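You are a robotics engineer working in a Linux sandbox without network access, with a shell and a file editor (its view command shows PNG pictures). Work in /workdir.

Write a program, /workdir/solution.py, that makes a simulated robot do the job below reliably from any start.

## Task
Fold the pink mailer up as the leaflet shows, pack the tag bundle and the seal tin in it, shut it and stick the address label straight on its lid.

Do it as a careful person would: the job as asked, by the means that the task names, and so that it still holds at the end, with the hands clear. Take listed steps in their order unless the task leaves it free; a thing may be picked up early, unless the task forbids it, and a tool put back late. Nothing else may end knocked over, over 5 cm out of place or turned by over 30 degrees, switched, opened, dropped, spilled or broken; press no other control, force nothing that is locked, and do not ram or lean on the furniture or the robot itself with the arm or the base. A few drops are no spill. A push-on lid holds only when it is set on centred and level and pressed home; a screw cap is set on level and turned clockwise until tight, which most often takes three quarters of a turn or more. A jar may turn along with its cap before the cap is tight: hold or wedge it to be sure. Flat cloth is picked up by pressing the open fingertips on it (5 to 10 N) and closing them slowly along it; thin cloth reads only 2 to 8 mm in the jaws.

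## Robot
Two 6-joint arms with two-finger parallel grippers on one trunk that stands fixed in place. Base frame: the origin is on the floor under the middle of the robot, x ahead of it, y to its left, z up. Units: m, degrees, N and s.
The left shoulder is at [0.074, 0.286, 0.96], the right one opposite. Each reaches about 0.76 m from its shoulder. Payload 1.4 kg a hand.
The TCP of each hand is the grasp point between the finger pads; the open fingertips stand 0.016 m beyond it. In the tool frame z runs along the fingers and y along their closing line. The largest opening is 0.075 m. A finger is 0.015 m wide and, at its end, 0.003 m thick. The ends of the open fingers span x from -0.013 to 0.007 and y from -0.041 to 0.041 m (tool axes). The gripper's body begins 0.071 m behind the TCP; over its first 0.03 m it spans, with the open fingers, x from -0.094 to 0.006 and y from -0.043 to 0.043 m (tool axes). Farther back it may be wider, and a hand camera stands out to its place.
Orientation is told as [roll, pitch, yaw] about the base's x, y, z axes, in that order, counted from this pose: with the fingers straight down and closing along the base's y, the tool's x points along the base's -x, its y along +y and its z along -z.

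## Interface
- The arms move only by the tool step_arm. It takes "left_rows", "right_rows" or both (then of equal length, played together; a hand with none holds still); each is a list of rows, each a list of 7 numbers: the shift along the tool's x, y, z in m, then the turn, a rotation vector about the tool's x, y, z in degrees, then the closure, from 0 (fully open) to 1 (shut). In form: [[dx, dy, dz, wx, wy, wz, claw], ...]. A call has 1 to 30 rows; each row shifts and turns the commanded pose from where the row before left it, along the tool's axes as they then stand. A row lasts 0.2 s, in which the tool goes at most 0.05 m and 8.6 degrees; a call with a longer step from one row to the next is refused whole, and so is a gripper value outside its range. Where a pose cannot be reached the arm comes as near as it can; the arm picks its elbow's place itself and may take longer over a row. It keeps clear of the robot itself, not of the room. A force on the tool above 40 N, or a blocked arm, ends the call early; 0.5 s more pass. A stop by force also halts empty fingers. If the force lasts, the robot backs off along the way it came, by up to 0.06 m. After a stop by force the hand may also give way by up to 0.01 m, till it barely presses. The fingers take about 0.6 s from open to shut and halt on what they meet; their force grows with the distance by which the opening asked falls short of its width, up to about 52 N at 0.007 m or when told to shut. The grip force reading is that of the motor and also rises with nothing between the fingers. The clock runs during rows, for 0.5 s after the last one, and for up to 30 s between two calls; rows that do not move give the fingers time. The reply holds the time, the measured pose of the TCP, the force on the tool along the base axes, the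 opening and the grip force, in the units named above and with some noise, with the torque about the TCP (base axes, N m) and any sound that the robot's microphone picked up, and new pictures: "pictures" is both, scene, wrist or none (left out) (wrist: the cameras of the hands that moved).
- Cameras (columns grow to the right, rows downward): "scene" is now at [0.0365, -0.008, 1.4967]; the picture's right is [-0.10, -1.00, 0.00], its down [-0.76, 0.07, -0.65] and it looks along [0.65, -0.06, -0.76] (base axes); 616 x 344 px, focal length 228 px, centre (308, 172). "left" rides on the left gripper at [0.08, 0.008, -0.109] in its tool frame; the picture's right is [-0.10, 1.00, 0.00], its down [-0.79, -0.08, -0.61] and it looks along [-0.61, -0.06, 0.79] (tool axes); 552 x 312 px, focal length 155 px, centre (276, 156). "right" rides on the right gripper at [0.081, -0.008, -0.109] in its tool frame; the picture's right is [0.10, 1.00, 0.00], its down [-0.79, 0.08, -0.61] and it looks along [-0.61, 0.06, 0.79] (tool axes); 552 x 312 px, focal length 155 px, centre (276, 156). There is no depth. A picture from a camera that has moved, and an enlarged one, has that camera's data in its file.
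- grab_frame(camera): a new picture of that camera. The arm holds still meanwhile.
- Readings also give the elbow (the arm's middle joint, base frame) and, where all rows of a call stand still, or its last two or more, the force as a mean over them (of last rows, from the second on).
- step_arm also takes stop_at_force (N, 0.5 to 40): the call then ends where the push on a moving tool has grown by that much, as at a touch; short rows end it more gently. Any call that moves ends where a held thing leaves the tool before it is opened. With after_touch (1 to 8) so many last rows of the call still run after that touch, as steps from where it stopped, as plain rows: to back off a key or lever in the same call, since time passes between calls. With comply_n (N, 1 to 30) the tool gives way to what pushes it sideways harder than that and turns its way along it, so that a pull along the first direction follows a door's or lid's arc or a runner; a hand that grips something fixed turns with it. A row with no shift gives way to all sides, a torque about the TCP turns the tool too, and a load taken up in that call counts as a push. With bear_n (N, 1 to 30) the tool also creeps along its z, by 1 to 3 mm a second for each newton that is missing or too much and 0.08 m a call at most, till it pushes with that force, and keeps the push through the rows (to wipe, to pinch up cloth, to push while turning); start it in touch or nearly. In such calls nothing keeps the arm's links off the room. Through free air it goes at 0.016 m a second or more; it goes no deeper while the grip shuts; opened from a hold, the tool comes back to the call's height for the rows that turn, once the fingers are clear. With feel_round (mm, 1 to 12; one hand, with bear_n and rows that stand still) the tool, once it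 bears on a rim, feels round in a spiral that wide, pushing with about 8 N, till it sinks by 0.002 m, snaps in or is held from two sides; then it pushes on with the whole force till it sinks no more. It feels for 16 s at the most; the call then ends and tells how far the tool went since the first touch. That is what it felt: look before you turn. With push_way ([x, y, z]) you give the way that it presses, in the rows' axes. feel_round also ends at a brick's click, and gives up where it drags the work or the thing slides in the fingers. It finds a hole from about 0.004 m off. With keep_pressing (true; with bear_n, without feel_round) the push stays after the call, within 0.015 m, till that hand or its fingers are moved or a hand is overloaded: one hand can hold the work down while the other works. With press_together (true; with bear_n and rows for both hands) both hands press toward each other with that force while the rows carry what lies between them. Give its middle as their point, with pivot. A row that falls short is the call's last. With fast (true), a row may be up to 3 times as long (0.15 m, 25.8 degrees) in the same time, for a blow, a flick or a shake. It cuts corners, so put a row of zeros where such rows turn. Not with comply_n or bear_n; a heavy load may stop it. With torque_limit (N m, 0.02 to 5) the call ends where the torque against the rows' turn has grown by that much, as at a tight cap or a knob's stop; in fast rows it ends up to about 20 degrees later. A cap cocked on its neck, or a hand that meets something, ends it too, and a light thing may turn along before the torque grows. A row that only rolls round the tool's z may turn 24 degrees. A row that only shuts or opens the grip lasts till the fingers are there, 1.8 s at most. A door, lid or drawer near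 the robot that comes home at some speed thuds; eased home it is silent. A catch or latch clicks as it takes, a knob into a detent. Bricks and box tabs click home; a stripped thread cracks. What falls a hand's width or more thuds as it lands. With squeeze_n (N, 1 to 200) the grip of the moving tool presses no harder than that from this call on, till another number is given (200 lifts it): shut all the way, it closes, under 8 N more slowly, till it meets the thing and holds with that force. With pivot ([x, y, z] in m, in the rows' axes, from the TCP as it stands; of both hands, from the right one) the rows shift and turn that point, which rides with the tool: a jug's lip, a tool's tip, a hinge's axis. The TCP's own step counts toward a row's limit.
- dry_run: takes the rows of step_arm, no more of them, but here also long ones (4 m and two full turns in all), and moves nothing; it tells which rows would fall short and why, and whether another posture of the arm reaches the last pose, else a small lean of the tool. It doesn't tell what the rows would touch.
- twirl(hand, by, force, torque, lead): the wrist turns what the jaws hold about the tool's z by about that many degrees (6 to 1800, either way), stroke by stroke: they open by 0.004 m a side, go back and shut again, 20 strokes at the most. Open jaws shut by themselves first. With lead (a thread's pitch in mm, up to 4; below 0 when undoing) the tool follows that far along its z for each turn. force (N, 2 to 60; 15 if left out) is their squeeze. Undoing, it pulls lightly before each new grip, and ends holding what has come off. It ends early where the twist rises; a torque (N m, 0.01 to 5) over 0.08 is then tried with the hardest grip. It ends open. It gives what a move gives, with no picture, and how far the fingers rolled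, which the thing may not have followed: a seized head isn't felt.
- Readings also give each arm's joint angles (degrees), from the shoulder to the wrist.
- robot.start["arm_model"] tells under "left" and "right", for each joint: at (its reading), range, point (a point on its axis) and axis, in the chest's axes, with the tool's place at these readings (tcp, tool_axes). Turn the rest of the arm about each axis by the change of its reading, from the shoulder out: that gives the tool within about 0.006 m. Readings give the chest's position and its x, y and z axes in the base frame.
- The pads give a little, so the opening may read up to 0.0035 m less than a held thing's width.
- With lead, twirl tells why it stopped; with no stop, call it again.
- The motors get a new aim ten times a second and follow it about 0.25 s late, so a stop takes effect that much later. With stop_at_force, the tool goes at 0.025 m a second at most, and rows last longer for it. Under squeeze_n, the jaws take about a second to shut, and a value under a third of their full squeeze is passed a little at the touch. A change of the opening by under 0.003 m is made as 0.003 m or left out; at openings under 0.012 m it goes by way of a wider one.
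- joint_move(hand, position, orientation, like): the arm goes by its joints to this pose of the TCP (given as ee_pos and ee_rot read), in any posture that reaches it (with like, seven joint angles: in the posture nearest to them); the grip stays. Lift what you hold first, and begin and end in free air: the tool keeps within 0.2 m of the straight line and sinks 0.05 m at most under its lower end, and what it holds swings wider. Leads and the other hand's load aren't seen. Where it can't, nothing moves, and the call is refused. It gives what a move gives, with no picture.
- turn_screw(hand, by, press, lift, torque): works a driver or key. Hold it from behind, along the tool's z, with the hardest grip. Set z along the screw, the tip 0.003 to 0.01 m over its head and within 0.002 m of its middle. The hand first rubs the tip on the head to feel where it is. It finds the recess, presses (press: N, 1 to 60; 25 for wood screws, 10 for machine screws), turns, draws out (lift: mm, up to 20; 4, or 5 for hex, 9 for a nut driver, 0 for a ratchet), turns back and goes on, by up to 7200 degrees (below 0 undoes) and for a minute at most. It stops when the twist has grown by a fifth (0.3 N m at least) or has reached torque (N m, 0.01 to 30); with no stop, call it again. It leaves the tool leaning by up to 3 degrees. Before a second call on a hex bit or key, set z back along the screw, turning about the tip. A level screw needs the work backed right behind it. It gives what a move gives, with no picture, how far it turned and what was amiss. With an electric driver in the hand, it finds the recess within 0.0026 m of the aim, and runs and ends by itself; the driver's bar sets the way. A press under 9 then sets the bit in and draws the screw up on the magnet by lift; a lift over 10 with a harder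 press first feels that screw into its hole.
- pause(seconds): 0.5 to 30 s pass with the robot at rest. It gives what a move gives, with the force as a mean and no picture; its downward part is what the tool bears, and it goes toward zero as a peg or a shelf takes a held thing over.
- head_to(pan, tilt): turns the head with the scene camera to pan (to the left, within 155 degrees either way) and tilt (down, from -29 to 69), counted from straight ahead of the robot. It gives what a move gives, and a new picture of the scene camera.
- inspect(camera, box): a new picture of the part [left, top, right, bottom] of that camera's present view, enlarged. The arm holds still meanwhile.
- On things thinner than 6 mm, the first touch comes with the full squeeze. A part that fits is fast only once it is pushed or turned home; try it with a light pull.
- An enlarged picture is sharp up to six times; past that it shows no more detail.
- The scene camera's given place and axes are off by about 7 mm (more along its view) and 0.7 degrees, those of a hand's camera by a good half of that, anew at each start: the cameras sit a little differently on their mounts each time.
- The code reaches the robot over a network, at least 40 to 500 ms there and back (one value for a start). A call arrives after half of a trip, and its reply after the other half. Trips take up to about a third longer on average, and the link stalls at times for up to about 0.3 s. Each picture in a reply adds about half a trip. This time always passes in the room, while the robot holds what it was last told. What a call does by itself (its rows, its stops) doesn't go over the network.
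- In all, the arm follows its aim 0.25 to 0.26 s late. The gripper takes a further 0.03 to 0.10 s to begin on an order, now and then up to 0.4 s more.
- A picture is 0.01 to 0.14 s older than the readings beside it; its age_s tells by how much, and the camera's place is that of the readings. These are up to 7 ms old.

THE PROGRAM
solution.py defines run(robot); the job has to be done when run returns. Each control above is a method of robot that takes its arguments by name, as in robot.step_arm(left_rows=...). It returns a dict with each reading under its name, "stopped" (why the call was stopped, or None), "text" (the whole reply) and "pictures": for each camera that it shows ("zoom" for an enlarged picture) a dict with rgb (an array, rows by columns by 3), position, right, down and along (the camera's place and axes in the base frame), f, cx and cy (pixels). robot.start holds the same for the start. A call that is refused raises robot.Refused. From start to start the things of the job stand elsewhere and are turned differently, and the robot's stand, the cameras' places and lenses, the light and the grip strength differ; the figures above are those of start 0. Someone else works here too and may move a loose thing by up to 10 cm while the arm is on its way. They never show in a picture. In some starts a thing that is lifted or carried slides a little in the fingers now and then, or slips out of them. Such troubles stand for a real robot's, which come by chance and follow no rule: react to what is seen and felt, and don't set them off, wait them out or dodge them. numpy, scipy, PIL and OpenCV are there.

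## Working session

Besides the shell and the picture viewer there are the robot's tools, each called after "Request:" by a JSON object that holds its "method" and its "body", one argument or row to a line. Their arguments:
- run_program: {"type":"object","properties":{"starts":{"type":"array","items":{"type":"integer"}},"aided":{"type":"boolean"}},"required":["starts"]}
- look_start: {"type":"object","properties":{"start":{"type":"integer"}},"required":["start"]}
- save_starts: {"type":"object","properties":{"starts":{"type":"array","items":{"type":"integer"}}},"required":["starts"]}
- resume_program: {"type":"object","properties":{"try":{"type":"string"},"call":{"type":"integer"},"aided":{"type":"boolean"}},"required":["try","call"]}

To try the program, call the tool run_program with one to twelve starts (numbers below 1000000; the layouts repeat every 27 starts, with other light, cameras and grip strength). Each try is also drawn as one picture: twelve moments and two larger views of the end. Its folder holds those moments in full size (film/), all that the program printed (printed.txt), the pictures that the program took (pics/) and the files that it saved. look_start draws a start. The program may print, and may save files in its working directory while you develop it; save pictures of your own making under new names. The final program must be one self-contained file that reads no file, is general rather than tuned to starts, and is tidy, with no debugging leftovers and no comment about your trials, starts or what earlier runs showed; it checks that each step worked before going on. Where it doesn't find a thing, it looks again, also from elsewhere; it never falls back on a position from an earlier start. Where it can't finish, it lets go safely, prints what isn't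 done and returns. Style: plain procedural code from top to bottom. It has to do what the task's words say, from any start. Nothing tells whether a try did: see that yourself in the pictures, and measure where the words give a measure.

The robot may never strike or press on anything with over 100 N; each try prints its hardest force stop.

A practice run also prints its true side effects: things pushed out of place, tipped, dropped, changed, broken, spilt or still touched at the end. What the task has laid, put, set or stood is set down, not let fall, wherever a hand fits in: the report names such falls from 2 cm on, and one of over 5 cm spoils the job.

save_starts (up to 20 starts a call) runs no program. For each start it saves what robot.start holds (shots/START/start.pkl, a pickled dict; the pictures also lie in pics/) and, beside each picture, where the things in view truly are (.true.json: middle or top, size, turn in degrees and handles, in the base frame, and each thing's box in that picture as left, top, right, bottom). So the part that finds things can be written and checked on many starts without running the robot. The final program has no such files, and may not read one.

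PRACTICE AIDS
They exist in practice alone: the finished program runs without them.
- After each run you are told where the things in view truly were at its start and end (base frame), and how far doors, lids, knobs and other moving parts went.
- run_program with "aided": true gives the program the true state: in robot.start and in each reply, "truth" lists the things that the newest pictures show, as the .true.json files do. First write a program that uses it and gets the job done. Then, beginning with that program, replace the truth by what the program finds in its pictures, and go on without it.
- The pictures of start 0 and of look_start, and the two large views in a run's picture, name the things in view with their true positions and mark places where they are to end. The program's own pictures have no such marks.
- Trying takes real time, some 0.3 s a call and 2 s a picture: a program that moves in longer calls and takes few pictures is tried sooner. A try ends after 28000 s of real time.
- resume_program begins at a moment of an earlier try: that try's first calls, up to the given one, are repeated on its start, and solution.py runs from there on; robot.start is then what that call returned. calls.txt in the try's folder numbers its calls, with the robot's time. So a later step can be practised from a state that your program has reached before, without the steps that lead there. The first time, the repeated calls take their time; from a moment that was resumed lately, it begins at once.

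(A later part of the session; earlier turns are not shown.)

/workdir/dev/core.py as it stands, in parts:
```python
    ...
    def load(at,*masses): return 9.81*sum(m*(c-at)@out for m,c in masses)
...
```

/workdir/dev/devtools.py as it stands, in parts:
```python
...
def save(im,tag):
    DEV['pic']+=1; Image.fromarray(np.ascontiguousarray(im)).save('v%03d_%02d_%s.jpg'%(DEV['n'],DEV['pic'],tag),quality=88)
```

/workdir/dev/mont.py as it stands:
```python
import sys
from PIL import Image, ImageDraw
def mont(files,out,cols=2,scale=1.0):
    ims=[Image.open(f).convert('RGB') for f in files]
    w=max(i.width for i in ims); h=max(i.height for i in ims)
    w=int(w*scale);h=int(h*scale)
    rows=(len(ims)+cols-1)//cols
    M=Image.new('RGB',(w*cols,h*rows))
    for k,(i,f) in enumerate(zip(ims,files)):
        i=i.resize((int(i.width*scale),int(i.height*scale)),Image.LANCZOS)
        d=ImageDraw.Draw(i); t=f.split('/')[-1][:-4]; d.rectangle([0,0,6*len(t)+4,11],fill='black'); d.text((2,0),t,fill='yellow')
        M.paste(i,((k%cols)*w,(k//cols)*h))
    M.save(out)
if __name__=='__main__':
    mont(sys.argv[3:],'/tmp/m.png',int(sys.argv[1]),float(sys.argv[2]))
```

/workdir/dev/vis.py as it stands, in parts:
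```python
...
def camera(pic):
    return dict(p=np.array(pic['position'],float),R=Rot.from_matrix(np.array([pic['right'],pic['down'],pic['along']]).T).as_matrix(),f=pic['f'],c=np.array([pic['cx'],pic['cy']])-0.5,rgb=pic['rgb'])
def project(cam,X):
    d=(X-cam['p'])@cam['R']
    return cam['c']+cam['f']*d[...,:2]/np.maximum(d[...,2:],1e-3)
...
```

View /tmp/m.png

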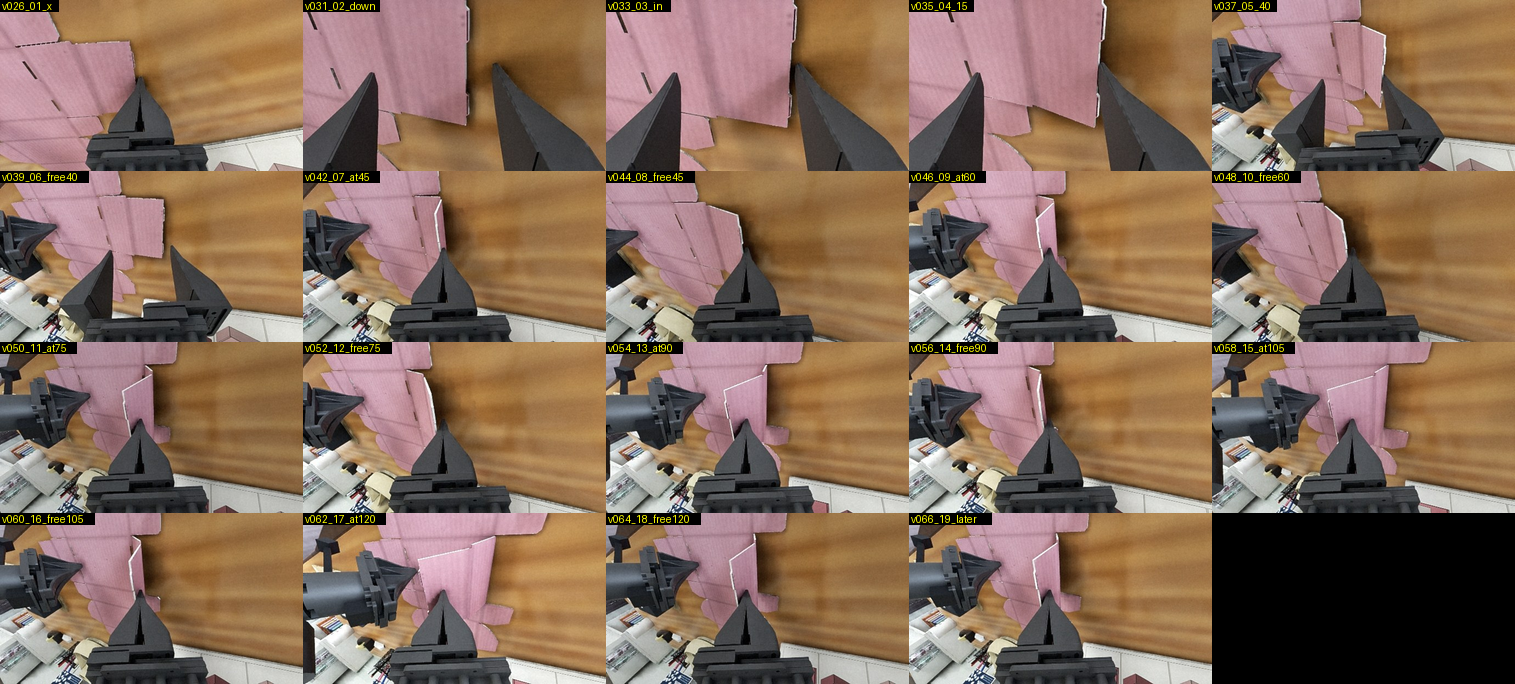

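```bash
cd /workdir; ls; ls dev runs; cat dev/core.py
```

```text
dev
pics
runs
shots
solution.py
start0
dev:
build.py
cal1.py
cal2.py
cal3.py
core.py
devtools.py
e1.py
e2.py
e3.py
e4.py
e5.py
lib0.py
mont.py
v.sh
vis.py
vis0.py
x0.py

runs:
002_start1
004_start0
005_start0
006_start0
007_start0
007_start11
007_start25
008_start0
009_start0
010_start0
011_start0
import numpy as np, cv2
from scipy.ndimage import map_coordinates
from scipy.spatial.transform import Rotation as Rot
HANDS=('left','right')
SIDE={'left':1,'right':-1}
DOWN=np.diag([-1.,1,-1])
AHEAD=np.array([[0.,0,1],[0,1,0],[-1,0,0]])
TIP=np.array([0,0,0.016])
LOW=np.array([-140,-85,-86,-87,-87,-117.]); HIGH=np.array([140,115,83,87,87,117.])
BAND=np.array([0.22,0.6,0.42,0.28,0.42,0.42])
X,Y,Z=np.eye(3)
S={}
def turn(axis,deg):
    a=np.radians(deg); x,y,z=axis; K=np.array([[0,-z,y],[z,0,-x],[-y,x,0.]])
    return np.eye(3)+np.sin(a)*K+(1-np.cos(a))*K@K
def rv(v): return Rot.from_rotvec(np.radians(v)).as_matrix()
def rvec(R): return Rot.from_matrix(R).as_rotvec(degrees=True)
def unit(v): return np.asarray(v,float)/np.linalg.norm(v)
def chain(hand,q):
    a,f,ph=np.radians(np.cumsum(q[1:4])); H=turn(Z,q[0]); o=np.array([0.06,0.3*SIDE[hand],0.96])
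    elbow=np.array([0.02+0.264*np.sin(a),0,0.264*np.cos(a)])
    wrist=elbow+[0.245*np.cos(f)+0.06*np.sin(f),0,0.06*np.cos(f)-0.245*np.sin(f)]
    centre=wrist+[0.074*np.cos(ph),0,-0.074*np.sin(ph)]
    R=H@turn(Y,np.degrees(ph))@turn(Z,q[4])@turn(X,q[5])@AHEAD
    return o+H@elbow,o+H@wrist,o+H@centre,R
def tool(hand,q):
    *_,centre,R=chain(hand,q)
    return centre+R@[0.0441,0,0.1663],R
def joints(hand,p,R):
    d=p-R@[0.0441,0,0.1663]-[0.06,0.3*SIDE[hand],0.96]
    head=np.degrees(np.arctan2(d[1],d[0])); M=turn(Z,-head)@R@AHEAD.T
    ph=np.arctan2(-M[2,0],M[0,0]); yaw=np.degrees(np.arcsin(np.clip(M[1,0],-1,1))); roll=np.degrees(np.arctan2(-M[1,2],M[1,1]))
    if ph<-1.6: ph+=2*np.pi
    r=np.hypot(d[0],d[1])-0.02-0.074*np.cos(ph); z=d[2]+0.074*np.sin(ph); L=np.hypot(r,z); fore=np.hypot(0.245,0.06)
    c=(L*L-0.264**2-fore**2)/(2*0.264*fore); bend=np.arccos(np.clip(c,-1,1))
    a=np.arctan2(r,z)-np.arctan2(fore*np.sin(bend),0.264+fore*np.cos(bend)); b=bend-np.arctan2(0.245,0.06)
    return np.array([head,np.degrees(a),np.degrees(b),np.degrees(ph-a-b),yaw,roll]),c
def reachable(hand,p,R):
    q,c=joints(hand,p-R@TIP,R)
    return min((q-LOW).min(),(HIGH-q).min(),(0.96-c)*100)
def reading(r,hand):
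    return np.array(r[hand+'_ee_pos']),Rot.from_euler('xyz',r[hand+'_ee_rot'],degrees=True).as_matrix()@DOWN
def sag(hand,q):
    elbow,wrist,centre,R=chain(hand,q); out=turn(Z,q[0])[:,0]; body=centre+0.065*R[:,2]
    def load(at,*masses): return 9.81*sum(m*(c-at)@out for m,c in masses)
    return load(elbow,(1.0,(elbow+wrist)/2),(0.8,centre),(0.7,body)),load(wrist,(0.8,centre),(0.7,body)),-6.9*(body-centre)@np.cross(Z,R[:,2]*0+turn(Z,q[0])@turn(Y,q[1:4].sum())@Z)
CAL0=np.r_[np.zeros(12),0.15,0.4,0.,-0.2]
CAL_SD=np.r_[0.8,1.5,1.5,2,2,2.5,[0.003]*3,[0.35]*3,0.15,0.3,0.4,0.06]
def bent(hand,q,cal,way):
    t=sag(hand,q)
    return q+cal[:6]+[cal[15]*way[0],0,cal[12]*t[0],cal[13]*t[1],cal[14]*t[2],0]
def begin(robot):
    S.update(robot=robot,r=robot.start)
    for h in HANDS:
        p,R=reading(robot.start,h); q=joints(h,p,R)[0]
        S[h]=dict(cmd=(p,R),claw=0.,q=q,way=np.zeros(6),bias=np.zeros(6),cal=CAL0.copy(),fix=np.zeros(3),goal=(p+R@TIP,R))
def read_q(hand): return joints(hand,*reading(S['r'],hand))[0]
def where(hand):
    A=S[hand]; p,R=tool(hand,bent(hand,read_q(hand),A['cal'],A['way']))
    return p+R@TIP+A['fix'],R
def wanted(hand,p,R):
    A=S[hand]; qt,c=joints(hand,p-R@TIP-A['fix'],R); q=qt
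    for _ in range(2): q=q+qt-bent(hand,q,A['cal'],A['way'])
    return q
def rows_to(hand,q,claw):
    A=S[hand]; A['way']=np.clip(A['way']+(q-A['q'])/0.25,-1,1); A['q']=q; A['claw']=claw
    p,R=tool(hand,np.clip(q+A['bias']+BAND*A['way'],LOW-0.8,HIGH+0.8)); p0,R0=A['cmd']; A['cmd']=(p,R)
    w=rvec(R0.T@R); n=int(max(1,np.ceil(np.linalg.norm(p-p0)/0.049),np.ceil(np.linalg.norm(w)/8.5)))
    return [[*map(float,(R0@rv(w*k/n)).T@(p-p0)/n),*map(float,w/n),float(claw)] for k in range(n)]
def play(rows,hold=0,**options):
    n=max(len(x) for x in rows.values())+hold
    for h in rows: rows[h]=rows[h]+[[0.]*6+[float(S[h]['claw'])]]*(n-len(rows[h]))
    for k in range(0,n,30):
        r=S['r']=S['robot'].step_arm(**{h+'_rows':rows[h][k:k+30] for h in rows},**options)
        if r['stopped'] or 'out of reach' in r['text']: log('  !! stop',r['stopped'],[l for l in r['text'].split('\n') if 'reach' in l])
        if r['stopped']: break
    return r
def move(step=0.025,swing=6,hold=0,by_joints=False,opt={},**ways):
    ways={h:w if isinstance(w,list) else [w] for h,w in ways.items()}; rows={h:[] for h in ways}
    for k in range(max(len(w) for w in ways.values())):
        legs={}
        for h,w in ways.items():
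            if k<len(w):
                p0,R0=S[h]['goal']; p,R,claw=w[k]
                legs[h]=(p0,R0,p0 if p is None else np.array(p,float),R0 if R is None else R,S[h]['claw'] if claw is None else claw)
        n=int(np.ceil(max(max(np.linalg.norm(p-p0)/step,np.linalg.norm(rvec(R0.T@R))/swing,1) for p0,R0,p,R,_ in legs.values())))
        for h,(p0,R0,p,R,claw) in legs.items():
            if reachable(h,p,R)<0: log('  !! unreachable',h,p,joints(h,p-R@TIP,R))
            w=rvec(R0.T@R); q0=S[h]['q']; q1=wanted(h,p,R)
            m=max(n,int(np.abs(q1-q0).max()/swing)) if by_joints else n
            for a in np.arange(1,m+1)/m:
                rows[h]+=rows_to(h,q0+a*(q1-q0) if by_joints else wanted(h,p0+a*(p-p0),R0@rv(a*w)),claw)
            S[h]['goal']=(p,R)
    return play(rows,hold,**opt)
def settle(*hands,tol=0.001,tries=3):
    for _ in range(tries):
        rows={}
        for h in hands:
            A=S[h]
            if np.linalg.norm(where(h)[0]-A['goal'][0])>tol:
                q=wanted(h,*A['goal']); e=q-read_q(h); old=A['way'].copy()
                A['q']=q-np.where(abs(e)>0.12,e,0)*2
                A['bias']=A['bias']+np.where((abs(e)>0.12)&(e*old<0),0.6*e,e)
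                rows[h]=rows_to(h,q,A['claw'])
        if not rows: break
        play(rows)
def aimed(z,x):
    z=unit(z); y=unit(np.cross(z,x)); return np.array([np.cross(y,z),y,z]).T
def jacobian(hand,q):
    p,R=tool(hand,q); J=[]
    for k in range(6):
        p1,R1=tool(hand,q+0.01*np.eye(6)[k]); J.append(np.r_[p1+R1@TIP-p-R@TIP,np.radians(rvec(R1@R.T))]/np.radians(0.01))
    return np.array(J).T
```

```bash
cd /workdir; cat dev/vis.py; cat dev/devtools.py; cat dev/x0.py; cat dev/build.py; cat dev/v.sh
```

```text
TABLE=0.750; CARD=0.0015
def mirrored(half): return half+[(-x,y) for x,y in half[::-1]]
PANELS={}
def add_panel(name,parent,at,axis,poly,free):
    PANELS[name]=dict(parent=parent,at=np.array([*at,0])/1000.,axis=np.array([*axis,0.]),poly=np.c_[np.array(poly,float),np.zeros(len(poly))]/1000.,free=free)
add_panel('base',None,(0,0),(1,0),[(85.8,-56),(85.8,56),(-85.8,56),(-85.8,-56)],[])
add_panel('front','base',(0,-56),(-1,0),mirrored([(83.5,-56),(83.5,-113.3),(11.2,-113.3),(8.6,-107.2),(4.2,-103.9)]),range(1,8))
add_panel('back','base',(0,56),(1,0),mirrored([(83.5,56),(83.5,113.8)]),[])
add_panel('lid','back',(0,113.8),(1,0),mirrored([(78,113.8),(78,223.4)]),[])
add_panel('tuck','lid',(0,223.4),(1,0),mirrored([(73.3,223.4),(73.3,255),(71.6,263),(66.8,270.6),(60,275.5),(51.5,277.3)]),range(0,11))
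for s,k in ((1,'R'),(-1,'L')):
    def sided(poly,t=1): return [(s*x,t*y) for x,y in poly]
    ear=[(83.5,58.5),(135.3,58.5),(135.3,96.3),(110.5,110.7),(83.5,112.2)]
    add_panel('fear'+k,'front',(s*83.5,0),(0,-s),sided(ear,-1),range(4))
    add_panel('bear'+k,'back',(s*83.5,0),(0,-s),sided(ear),range(4))
    add_panel('outer'+k,'base',(s*85.8,0),(0,-s),sided([(85.8,-56.8),(143.8,-56.8),(143.8,56.8),(85.8,56.8)]),[0,2])
    add_panel('top'+k,'outer'+k,(s*143.8,0),(0,-s),sided([(143.8,-54),(148.6,-53.5),(148.6,53.5),(143.8,54)]),[0,2])
    add_panel('inner'+k,'top'+k,(s*148.6,0),(0,-s),sided([(148.6,-53.5),(205.3,-50.7),(205.3,50.7),(148.6,53.5)]),range(3))
    add_panel('wing'+k,'lid',(s*78,0),(0,-s),sided([(78,115),(93,121.3),(102.5,128.5),(113,140.5),(127.4,163),(127.4,202),(78,219.8)]),range(6))
NAMES=list(PANELS)
def frames(box):
    F={}
    for n,P in PANELS.items():
        if P['parent'] is None: F[n]=(box['R'],box['p']); continue
        R,t=F[P['parent']]; H=turn(P['axis'],box.get(n,0))
        F[n]=(R@H,t+R@(P['at']-H@P['at']))
    return F
def flat_box(x,y,yaw): return dict(p=np.array([x,y,TABLE+CARD/2]),R=turn((0,0,1),yaw))
def camera(pic):
    return dict(p=np.array(pic['position'],float),R=Rot.from_matrix(np.array([pic['right'],pic['down'],pic['along']]).T).as_matrix(),f=pic['f'],c=np.array([pic['cx'],pic['cy']])-0.5,rgb=pic['rgb'])
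def project(cam,X):
    d=(X-cam['p'])@cam['R']
    return cam['c']+cam['f']*d[...,:2]/np.maximum(d[...,2:],1e-3)
def ground(cam,uv,z):
    d=np.concatenate([(np.asarray(uv,float)-cam['c'])/cam['f'],np.ones(np.shape(uv)[:-1]+(1,))],-1)@cam['R'].T
    return cam['p']+d*((z-cam['p'][2])/d[...,2:])
def classes(rgb):
    a=cv2.GaussianBlur(rgb.astype('f4'),(0,0),0.7); r,g,b=a[...,0],a[...,1],a[...,2]
    rg=(r-g)/(r+g+20); bg=(b-g)/(b+g+20)
    lit=np.clip((r-45)/20,0,1)
    pink=np.clip((rg-0.04)/0.05,0,1)*np.clip((bg+0.16)/0.14,0,1)*lit
    wood=np.clip((rg-0.04)/0.05,0,1)*np.clip((-0.02-bg)/0.14,0,1)*lit
    return pink,wood
def edge_samples(step):
    S=[]
    for k,(n,P) in enumerate(PANELS.items()):
        poly=P['poly']; area=np.cross(poly,np.roll(poly,-1,0))[:,2].sum()
        for i in range(len(poly)):
            a,b=poly[i],poly[(i+1)%len(poly)]; L=np.linalg.norm(b-a); m=int(round(L/step)); t=(b-a)/L
            out=np.sign(area)*np.array([t[1],-t[0],0])
            S+=[(k,*(a+(b-a)*(j+0.5)/m),*t,*out) for j in range(m)]
    S=np.array(S); return S[:,0].astype(int),S[:,1:4],S[:,4:7],S[:,7:10]
SAMPLES=edge_samples(0.005)
def placed(box):
    F=frames(box); k,X,T,O=SAMPLES
    R=np.array([F[n][0] for n in NAMES])[k]; t=np.array([F[n][1] for n in NAMES])[k]
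    return np.einsum('nij,nj->ni',R,X)+t,R
def silhouette(box,cam,shape):
    m=np.zeros(shape[:2],'u1')
    for n,(R,t) in frames(box).items():
        X=PANELS[n]['poly']@R.T+t
        if ((X-cam['p'])@cam['R'][:,2]).min()>0.01: cv2.fillPoly(m,[np.round(project(cam,X)*16).astype('i4')],1,shift=4)
    return m
def sample(img,uv): return map_coordinates(img,[uv[...,1],uv[...,0]],order=1,cval=0.0)
def match_outline(box,cam,reach):
    if 'pink' not in cam: cam['pink'],cam['wood']=classes(cam['rgb'])
    X,R=placed(box); k,_,T,O=SAMPLES; N=R[:,:,2]
    lift=N*np.sign(np.sum(N*(cam['p']-X),1))[:,None]*CARD/2; X=X+lift
    uv=project(cam,X); t=project(cam,X+1e-3*np.einsum('nij,nj->ni',R,T))-uv; o=project(cam,X+1e-3*np.einsum('nij,nj->ni',R,O))-uv
    n=np.c_[t[:,1],-t[:,0]]; n/=np.linalg.norm(n,axis=1,keepdims=True)+1e-9; n*=np.sign(np.sum(n*o,1))[:,None]
    H,W=cam['pink'].shape; sil=silhouette(box,cam,(H,W)).astype('f4')
    depth=(X-cam['p'])@cam['R'][:,2]
    ok=(depth>0.03)&(uv[:,0]>3)&(uv[:,0]<W-4)&(uv[:,1]>3)&(uv[:,1]<H-4)&(sample(sil,uv+2.5*n)<0.1)&(sample(sil,uv+5*n)<0.1)&(sample(sil,uv-2.5*n)>0.9)
    i=np.flatnonzero(ok); s=np.arange(-reach-4,reach+4.1,0.5)
    P=uv[i,None]+s[None,:,None]*n[i,None]; pk=sample(cam['pink'],P); wd=sample(cam['wood'],P)
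    cp=np.cumsum(pk,1); cw=np.cumsum(wd,1); j=np.arange(8,len(s)-8)
    score=(cp[:,j]-cp[:,j-7])/7*(cw[:,j+7]-cw[:,j])/7
    b=np.argmax(score*(1-0.3*(s[j]/reach)**2),1); q=score[np.arange(len(i)),b]; b=j[b]
    win=b[:,None]+np.arange(-5,6); rows=np.arange(len(i))[:,None]
    frac=pk[rows,win]/(pk[rows,win]+wd[rows,win]+1e-3)
    off=s[b]-2.75+0.5*frac.sum(1)
    good=q>0.4; i=i[good]
    return dict(i=i,uv=uv[i]+off[good,None]*n[i],n=n[i],lift=lift[i],tried=int(ok.sum()))
def fit(make,x,sigma,reaches,prior=None):
    x=np.array(x,float); sigma=np.array(sigma,float); x0=x.copy() if prior is None else prior
    for reach in reaches:
        box,cams=make(x); M=[match_outline(box,c,reach) for c in cams]
        def resid(x):
            box,cams=make(x); X=placed(box)[0]
            return np.concatenate([np.sum((project(c,X[m['i']]+m['lift'])-m['uv'])*m['n'],1) for c,m in zip(cams,M)])
        r=resid(x); J=np.array([(resid(x+np.eye(len(x))[k]*sigma[k]*0.01)-r)/0.01 for k in range(len(x))]).T
        d=np.zeros(len(x))
        for scale in (max(reach/2,1),max(reach/4,0.8),max(reach/8,0.6)):
            w=1/(1+((r+J@d)/scale)**2)**2/ max(scale,1.5)**2
            A=J.T@(J*w[:,None])+np.eye(len(x)); d=-np.linalg.solve(A,J.T@(w*r)+(x-x0)/sigma)
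        x=x+d*sigma
    e=r+J@d
    return x,dict(n=int((abs(e)<1.2).sum()),tried=sum(m['tried'] for m in M),rms=float(np.median(abs(e))) if len(e) else 9,sd=np.sqrt(np.diag(np.linalg.inv(A)))*sigma,M=M)
def moved(cam,x,about):
    Q=rv(x[3:6]); return dict(cam,R=Q@cam['R'],p=about+Q@(cam['p']-about)+x[:3])
def draw(box,cam,M=None,k=2):
    im=cv2.resize(np.ascontiguousarray(cam['rgb']),None,fx=k,fy=k,interpolation=cv2.INTER_CUBIC)
    for n,(R,t) in frames(box).items():
        X=PANELS[n]['poly']@R.T+t
        if ((X-cam['p'])@cam['R'][:,2]).min()>0.01: cv2.polylines(im,[np.round(((project(cam,X)+0.5)*k-0.5)*16).astype('i4')],True,(0,255,0),1,cv2.LINE_AA,4)
    if M:
        for u in M['uv']: cv2.circle(im,tuple(np.round((u+0.5)*k-0.5).astype(int)),1,(0,0,255),-1)
    return im
import pickle,base64,copy,time,os
from PIL import Image
np.set_printoptions(precision=4,suppress=True,linewidth=170)
DEV=dict(n=0,states={},pic=0)
def log(*a):
    with open('log.txt','a') as f: print('[%d]'%DEV['n'],*a,file=f)
class Counted:
    def __init__(s,robot): s._r=robot; s.start=robot.start; s.Refused=robot.Refused
    def __getattr__(s,name):
        def call(**kw):
            r=getattr(s._r,name)(**kw); DEV['n']+=1
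            if isinstance(r,dict):
                if 'truth' in r and r.get('pictures'): DEV['truth']=r['truth']
                if r.get('sound') or r.get('heard') or any(w in r['text'] for w in ('click','thud','crack','sound','heard')): log('  SOUND',[l for l in r['text'].split('\n') if any(w in l for w in ('click','thud','crack','sound','heard'))])
            return r
        return call
def mark(tag):
    st={k:v for k,v in S.items() if k not in('robot','r')}; st['r']={k:v for k,v in S['r'].items() if k not in ('pictures','truth')}
    with open('mark_%s.pkl'%tag,'wb') as f: pickle.dump((DEV['n'],st),f)
    log('MARK',tag,DEV['n'])
def restore(robot,blob):
    n,st=pickle.loads(base64.b64decode(blob)); S.update(st); S['robot']=robot; DEV['n']=n
def show(h,tag=''):
    p,R=where(h); g=S[h]['goal']; r=S['r']; b=S.get('box',dict(R=np.eye(3),p=np.zeros(3)))
    log(tag,h,'tip',((p-b['p'])@b['R']*1000).round(1),'err',((p-g[0])@b['R']*1000).round(1),'F',(np.array(r[h+'_ft_force'])@b['R']).round(1),'gap',r[h+'_finger_gap'],'q',read_q(h).round())
TN={'front':'front wall','back':'back wall','lid':'lid','tuck':'tuck flap'}
for k,w in (('L','left'),('R','right')): TN.update({'fear'+k:w+' front ear','bear'+k:w+' back ear','outer'+k:w+' outer wall','top'+k:w+' wall top','inner'+k:w+' inner wall','wing'+k:w+' lid wing'})
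def truth(tag=''):
    T={t['name'].replace('pink mailer ',''):t for t in DEV.get('truth',[])}; s=''
    if 'pink mailer' in T: m=T['pink mailer']; s+='%s %d t%s | '%(' '.join('%d'%round(1000*v) for v in m['centre']),m['yaw'],m['tilt'])
    log('   T',tag,s+' '.join('%s %.0f'%(k,T[n]['now']) for k,n in TN.items() if n in T and abs(T[n]['now'])>0.5))
    return T
def save(im,tag):
    DEV['pic']+=1; Image.fromarray(np.ascontiguousarray(im)).save('v%03d_%02d_%s.jpg'%(DEV['n'],DEV['pic'],tag),quality=88)
CALS={'left':[-0.0683, 0.5226, -1.417, 0.4635, 0.0662, 2.3595, 0.0003, 0.0004, -0.0006, 0.2715, 0.5747, 0.0307, 0.1602, 0.5395, 0.8909, -0.2518],
'right':[1.1784, -0.6413, 0.0474, -2.4869, -2.6436, 2.2348, -0.0029, -0.0006, -0.0078, 0.0862, 0.1709, 0.0624, 0.3335, -0.0056, 0.6651, -0.1357]}
def B(x,y,z): b=S['box']; return b['p']+b['R']@np.array([x,y,z])/1000-[0,0,CARD/2]
def BR(z,x): return S['box']['R']@aimed(z,x)
def lean(t,az): t,az=np.radians([t,az]); return np.array([np.sin(t)*np.cos(az),np.sin(t)*np.sin(az),-np.cos(t)])
def dirn(az): return np.array([np.cos(np.radians(az)),np.sin(np.radians(az)),0])
def zoom_at(X,w,tag,cam='scene'):
    c=S['scene']; u,v=project(c,X); h=w*344/616
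    r=S['robot'].inspect(camera=cam,box=[int(u-w),int(v-h),int(u+w),int(v+h)]); save(r['pictures']['zoom']['rgb'],tag); truth(tag)
def peek(h,tag,w=110):
    u,v=290,150; hh=w*312/552
    r=S['robot'].inspect(camera=h,box=[int(max(0,u-w)),int(max(0,v-hh)),int(min(552,u+w)),int(min(312,v+hh))]); save(r['pictures']['zoom']['rgb'],tag); truth(tag)
def setup(robot):
    begin(robot)
    for h in HANDS: S[h]['cal']=np.array(CALS[h]); S[h]['goal']=where(h)
    S['box']=flat_box(0.428,0.124,-103)
    r=robot.head_to(pan=12,tilt=58); S['scene']=camera(r['pictures']['scene'])
def retruth(h='left'):
    m=[t for t in DEV['truth'] if t['name']=='pink mailer'][0]; S['box'].update(flat_box(*m['centre'][:2],m['yaw']))
import sys,base64,pickle
parts=['dev/core.py','dev/vis.py','dev/devtools.py']
src=''.join(open(p).read()+'\n' for p in parts)
for a in sys.argv[1:]:
    if a.endswith('.pkl'):
        b=open(a,'rb').read(); src+='BLOB=%r\n'%base64.b64encode(b); print('resume at call',pickle.loads(b)[0])
for a in sys.argv[1:]:
    if a.endswith('.py'): src+=open(a).read()+'\n'
open('solution.py','w').write(src); compile(src,'solution.py','exec')
#!/bin/bash
# usage: v.sh [cols scale pattern]
d=${D:-$(ls -dt /workdir/runs/*/ | head -1)}; echo $d; [ -z "$Q" ] && cat $d/log.txt | cut -c1-${C:-230}; tail -5 $d/printed.txt
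python3 /workdir/dev/mont.py ${1:-3} ${2:-0.8} $(ls $d/v*${3}*.jpg)
```

```bash
cd /workdir; cat dev/e5.py; cat dev/e4.py | head -60; cat dev/mont.py; ls start0/pics; cat start0/pics/000_scene.json | head -50
```

```text
def run(robot):
    robot=Counted(robot); restore(robot,BLOB); D=[]
    for d in ([0,0,-10],[0,0,-20],[0,0,-30],[10,0,-30],[-10,0,-30],[0,10,-30],[0,-10,-30],[0,0,-30],[0,0,-15],[0,0,-8]):
        r=move(left=(B(-216,0,0)+np.array(d)/1000,None,1),step=0.004,hold=4); q=read_q('left'); F=np.array(r['left_ft_force']); M=np.array(r['left_torque'])-np.cross(where('left')[1]@TIP,F)
        log(d,F,'dq',(q-joints('left',*S['left']['cmd'])[0]).round(2),'tau',(jacobian('left',q).T@np.r_[F,M]).round(2),((where('left')[0]-B(-216,0,0))*1000).round(1))
    move(right=[(B(32,-2,20),None,1),(B(60,0,20),None,1),(B(60,0,2),None,1),(B(65,-3,-14),None,1)],step=0.008); peek('left','x',200); retruth()
    h='left'
    R=BR(lean(22,0),-Y); c=np.array([0,0.0375,0])*-np.sign(R[:,1]@S['box']['R'][:,0]); claw=0
    P=lambda x,z:(B(x,0,z)-R@c,R,claw)
    move(left=[(B(-218,0,40),None,claw),P(-222,30),P(-222,10)]); settle(h,tries=2)
    move(left=P(-220,-7),step=0.006,hold=1); peek(h,'down',100); move(left=P(-191,-7),step=0.004,hold=1); peek(h,'in',100)
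    arc=lambda a,r:(-85.8-r*np.cos(np.radians(a)),r*np.sin(np.radians(a)))
    move(left=[P(-191,0),P(-191,12),P(*arc(15,106))],step=0.003);  peek(h,'15',100); move(left=[P(*arc(30,108)),P(*arc(40,108))],step=0.004); peek(h,'40',200)
    move(left=[P(-215,60),P(-225,60)],step=0.01); peek(h,'free40',200)
    R=BR(-Z,-Y); c=np.array([0,0.003,0])*np.sign(R[:,1]@S['box']['R'][:,0]); claw=1
    move(left=[P(-235,110),P(-235,5)]); mark('b')
    R=BR(lean(25,0),-Y)
    for a in (45,60,75,90,105,120):
        W=[P(*arc(b,100)) for b in range(5 if a==45 else a-45,a+1,10 if a<0 else 5)]
        move(left=W,step=0.012,hold=2); peek(h,'at%d'%a,200)
        move(left=W[::-1],step=0.012,hold=2); peek(h,'free%d'%a,200)
    robot.pause(seconds=20); peek(h,'later',200); mark('c')
def attempt(tag,R,c,claw,down=7,push=14,top=30):
    h='left'; P=lambda x,z:(B(x,0,z)-R@c,R,claw)
    move(left=[(S[h]['goal'][0]*[1,1,0]+[0,0,0.86],None,claw),P(-218,90),P(-218,10)]); settle(h,tries=2)
    move(left=P(-216,-down),step=0.006,hold=1); show(h,tag+' down')
    move(left=P(-205+push,-down),step=0.004,hold=1); show(h,tag+' in')
    for a in (0,5,12,top):
        cc,s=np.cos(np.radians(a)),np.sin(np.radians(a)); r=119.5-push*(1 if a<20 else 0.5)
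        move(left=P(-85.8-r*cc,119.5*s),step=0.003,hold=1)
        if a>0: show(h,a); peek(h,'%s_%d'%(tag,a),130) if a>5 else None
    move(left=[P(-215,60),P(-215,110)],step=0.01); peek(h,tag+'_free',200)
    Rv=BR(-Z,-Y); move(left=[(B(-215,0,140),Rv,1),(B(-185,0,140),Rv,1),(B(-190,0,-8),Rv,1),(B(-190,0,30),Rv,1)],step=0.015)
def run(robot):
    robot=Counted(robot); restore(robot,BLOB)
    move(right=(B(32,-2,-16),None,1))
    for t in (10,22,35):
        R=BR(lean(t,0),-Y); attempt('in%d'%t,R,np.array([0,0.0375,0])*-np.sign(R[:,1]@S['box']['R'][:,0]),0)
    attempt('edge',BR(-Z,X),np.array([0.006,0,0]),1)
import sys
from PIL import Image, ImageDraw
def mont(files,out,cols=2,scale=1.0):
    ims=[Image.open(f).convert('RGB') for f in files]
    w=max(i.width for i in ims); h=max(i.height for i in ims)
    w=int(w*scale);h=int(h*scale)
    rows=(len(ims)+cols-1)//cols
    M=Image.new('RGB',(w*cols,h*rows))
    for k,(i,f) in enumerate(zip(ims,files)):
        i=i.resize((int(i.width*scale),int(i.height*scale)),Image.LANCZOS)
        d=ImageDraw.Draw(i); t=f.split('/')[-1][:-4]; d.rectangle([0,0,6*len(t)+4,11],fill='black'); d.text((2,0),t,fill='yellow')
        M.paste(i,((k%cols)*w,(k//cols)*h))
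    M.save(out)
if __name__=='__main__':
    mont(sys.argv[3:],'/tmp/m.png',int(sys.argv[1]),float(sys.argv[2]))
000_left.json
000_left.png
000_right.json
000_right.png
000_scene.json
000_scene.png
{"position": [0.0365, -0.008, 1.4967], "right": [-0.0968, -0.9953, 0.0], "down": [-0.7559, 0.0735, -0.6505], "along": [0.6475, -0.063, -0.7595], "f": 228.2, "cx": 308.0, "cy": 172.0, "age_s": 0.034}
```

View /workdir/start0/pics/000_scene.png

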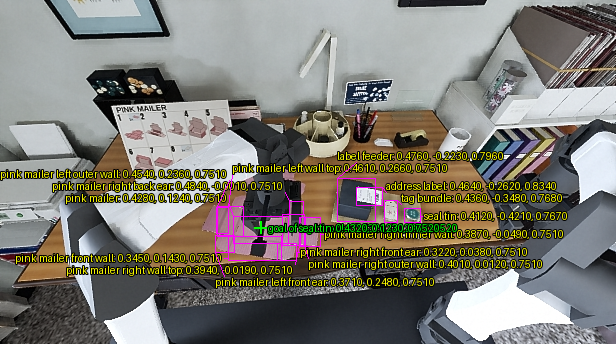

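```bash
cd /workdir; ls shots/0 shots/0/pics; python3 - <<'E'
import json,glob
T=json.load(open(glob.glob('shots/0/pics/*scene.true.json')[0]))
T=T if isinstance(T,list) else T['things'] if 'things' in T else T
for t in T[:20]: print(json.dumps(t)[:420])
E
cat runs/011_start0/printed.txt | tail; ls runs/011_start0 | head -30
```

```text
shots/0:
pics
start.pkl

shots/0/pics:
000_left.json
000_left.png
000_left.true.json
000_right.json
000_right.png
000_right.true.json
000_scene.json
000_scene.png
000_scene.true.json
{"name": "pink mailer", "centre": [0.428, 0.124, 0.751], "size": [0.171, 0.112, 0.002], "yaw": -103.0, "tilt": 0, "foot_top_z": [0.75, 0.752], "box": [233, 216, 288, 243]}
{"name": "tag bundle", "centre": [0.436, -0.348, 0.768], "size": [0.076, 0.042, 0.017], "yaw": -18.0, "tilt": 0, "foot_top_z": [0.759, 0.776], "box": [384, 200, 397, 222]}
{"name": "pink mailer inside", "top": [0.432, 0.123, 0.752], "size": [0.132, 0.086], "yaw": -103.0}
{"name": "seal tin", "centre": [0.412, -0.421, 0.767], "size": [0.05, 0.05, 0.017], "yaw": -18.0, "tilt": 0, "foot_top_z": [0.759, 0.776], "box": [404, 208, 420, 222]}
{"name": "address label", "centre": [0.464, -0.262, 0.834], "size": [0.06, 0.085, 0.0], "yaw": -18.0, "tilt": 0, "foot_top_z": [0.833, 0.835], "box": [356, 187, 382, 205]}
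{"name": "pink mailer right front ear", "centre": [0.322, 0.038, 0.751], "handles": [[0.321, 0.018, 0.751]], "moves": "turns", "axis": [-0.97, 0.23, 0.0], "pivot": [0.325, 0.062, 0.751], "now": -0.0, "shut_open": [90.0, 0.0], "box": [277, 243, 296, 260]}
{"name": "pink mailer front wall", "centre": [0.345, 0.143, 0.751], "moves": "turns", "axis": [0.23, 0.97, 0.0], "pivot": [0.373, 0.137, 0.751], "now": 0.0, "shut_open": [90.0, 0.0], "box": [228, 236, 281, 260]}
{"name": "pink mailer right outer wall", "centre": [0.401, 0.012, 0.751], "moves": "turns", "axis": [-0.97, 0.23, 0.0], "pivot": [0.408, 0.04, 0.751], "now": -0.0, "shut_open": [90.0, 0.0], "box": [282, 214, 304, 245]}
{"name": "pink mailer right wall top", "centre": [0.394, -0.019, 0.751], "moves": "turns", "axis": [-0.97, 0.23, 0.0], "pivot": [0.395, -0.016, 0.751], "now": 0.0, "shut_open": [90.0, 0.0], "box": [299, 217, 305, 245]}
{"name": "pink mailer right inner wall", "centre": [0.387, -0.049, 0.751], "handles": [[0.382, -0.069, 0.751]], "moves": "turns", "axis": [-0.97, 0.23, 0.0], "pivot": [0.394, -0.021, 0.751], "now": 0.0, "shut_open": [90.0, 0.0], "box": [300, 217, 320, 246]}
{"name": "pink mailer right back ear", "centre": [0.484, -0.001, 0.751], "handles": [[0.476, -0.019, 0.751]], "moves": "turns", "axis": [-0.97, 0.23, 0.0], "pivot": [0.492, 0.023, 0.751], "now": 0.0, "shut_open": [90.0, 0.0], "box": [289, 201, 303, 214]}
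{"name": "pink mailer left front ear", "centre": [0.371, 0.248, 0.751], "handles": [[0.38, 0.266, 0.751]], "moves": "turns", "axis": [0.97, -0.23, 0.0], "pivot": [0.364, 0.224, 0.751], "now": -0.0, "shut_open": [90.0, 0.0], "box": [215, 235, 234, 252]}
{"name": "pink mailer back wall", "centre": [0.511, 0.104, 0.751], "moves": "turns", "axis": [-0.23, -0.97, 0.0], "pivot": [0.482, 0.111, 0.751], "now": -0.0, "shut_open": [90.0, 0.0]}
{"name": "pink mailer left outer wall", "centre": [0.454, 0.236, 0.751], "moves": "turns", "axis": [0.97, -0.23, 0.0], "pivot": [0.447, 0.207, 0.751], "now": -0.0, "shut_open": [90.0, 0.0], "box": [217, 206, 243, 236]}
{"name": "pink mailer left wall top", "centre": [0.461, 0.266, 0.751], "moves": "turns", "axis": [0.97, -0.23, 0.0], "pivot": [0.461, 0.264, 0.751], "now": 0.0, "shut_open": [90.0, 0.0], "box": [216, 207, 228, 233]}
{"name": "label feeder", "centre": [0.476, -0.223, 0.796], "size": [0.12, 0.118, 0.075], "yaw": -18.0, "tilt": 0, "foot_top_z": [0.759, 0.834], "box": [337, 178, 375, 221]}
calls.txt
film
film.png
log.txt
mark_b.pkl
mark_c.pkl
pics
printed.txt
solution.py
v026_01_x.jpg
v031_02_down.jpg
v033_03_in.jpg
v035_04_15.jpg
v037_05_40.jpg
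v039_06_free40.jpg
v042_07_at45.jpg
v044_08_free45.jpg
v046_09_at60.jpg
v048_10_free60.jpg
v050_11_at75.jpg
v052_12_free75.jpg
v054_13_at90.jpg
v056_14_free90.jpg
v058_15_at105.jpg
v060_16_free105.jpg
v062_17_at120.jpg
v064_18_free120.jpg
v066_19_later.jpg
```

```bash
cd /workdir; cat > dev/topdown.py <<'E'
exec(open('dev/core.py').read()); exec(open('dev/vis.py').read())
import pickle,sys
from PIL import Image
ims=[]
for s in map(int,sys.argv[1:]):
    st=pickle.load(open(f'shots/{s}/start.pkl','rb')); cam=camera(st['pictures']['scene'])
    xs=np.arange(0.95,0.10,-0.004); ys=np.arange(0.75,-0.65,-0.004)
    G=np.stack([*np.meshgrid(xs,ys,indexing='ij'),np.full((len(xs),len(ys)),0.75)],-1); uv=project(cam,G).astype('f4')
    im=cv2.remap(cam['rgb'],uv[...,0],uv[...,1],cv2.INTER_LINEAR)
    for x in (0.2,0.4,0.6,0.8): im[int((0.95-x)/0.004),::4]=(0,255,255)
    for y in (-0.4,-0.2,0,0.2,0.4,0.6): im[::4,int((0.75-y)/0.004)]=(0,255,255)
    cv2.putText(im,str(s),(3,14),0,0.5,(255,255,0),2); ims.append(im)
while len(ims)%4: ims.append(ims[0]*0)
Image.fromarray(np.vstack([np.hstack(ims[k:k+4]) for k in range(0,len(ims),4)])).save('/tmp/m.png')
E
python3 dev/topdown.py $(seq 0 27)
```

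```text
(no output)
```

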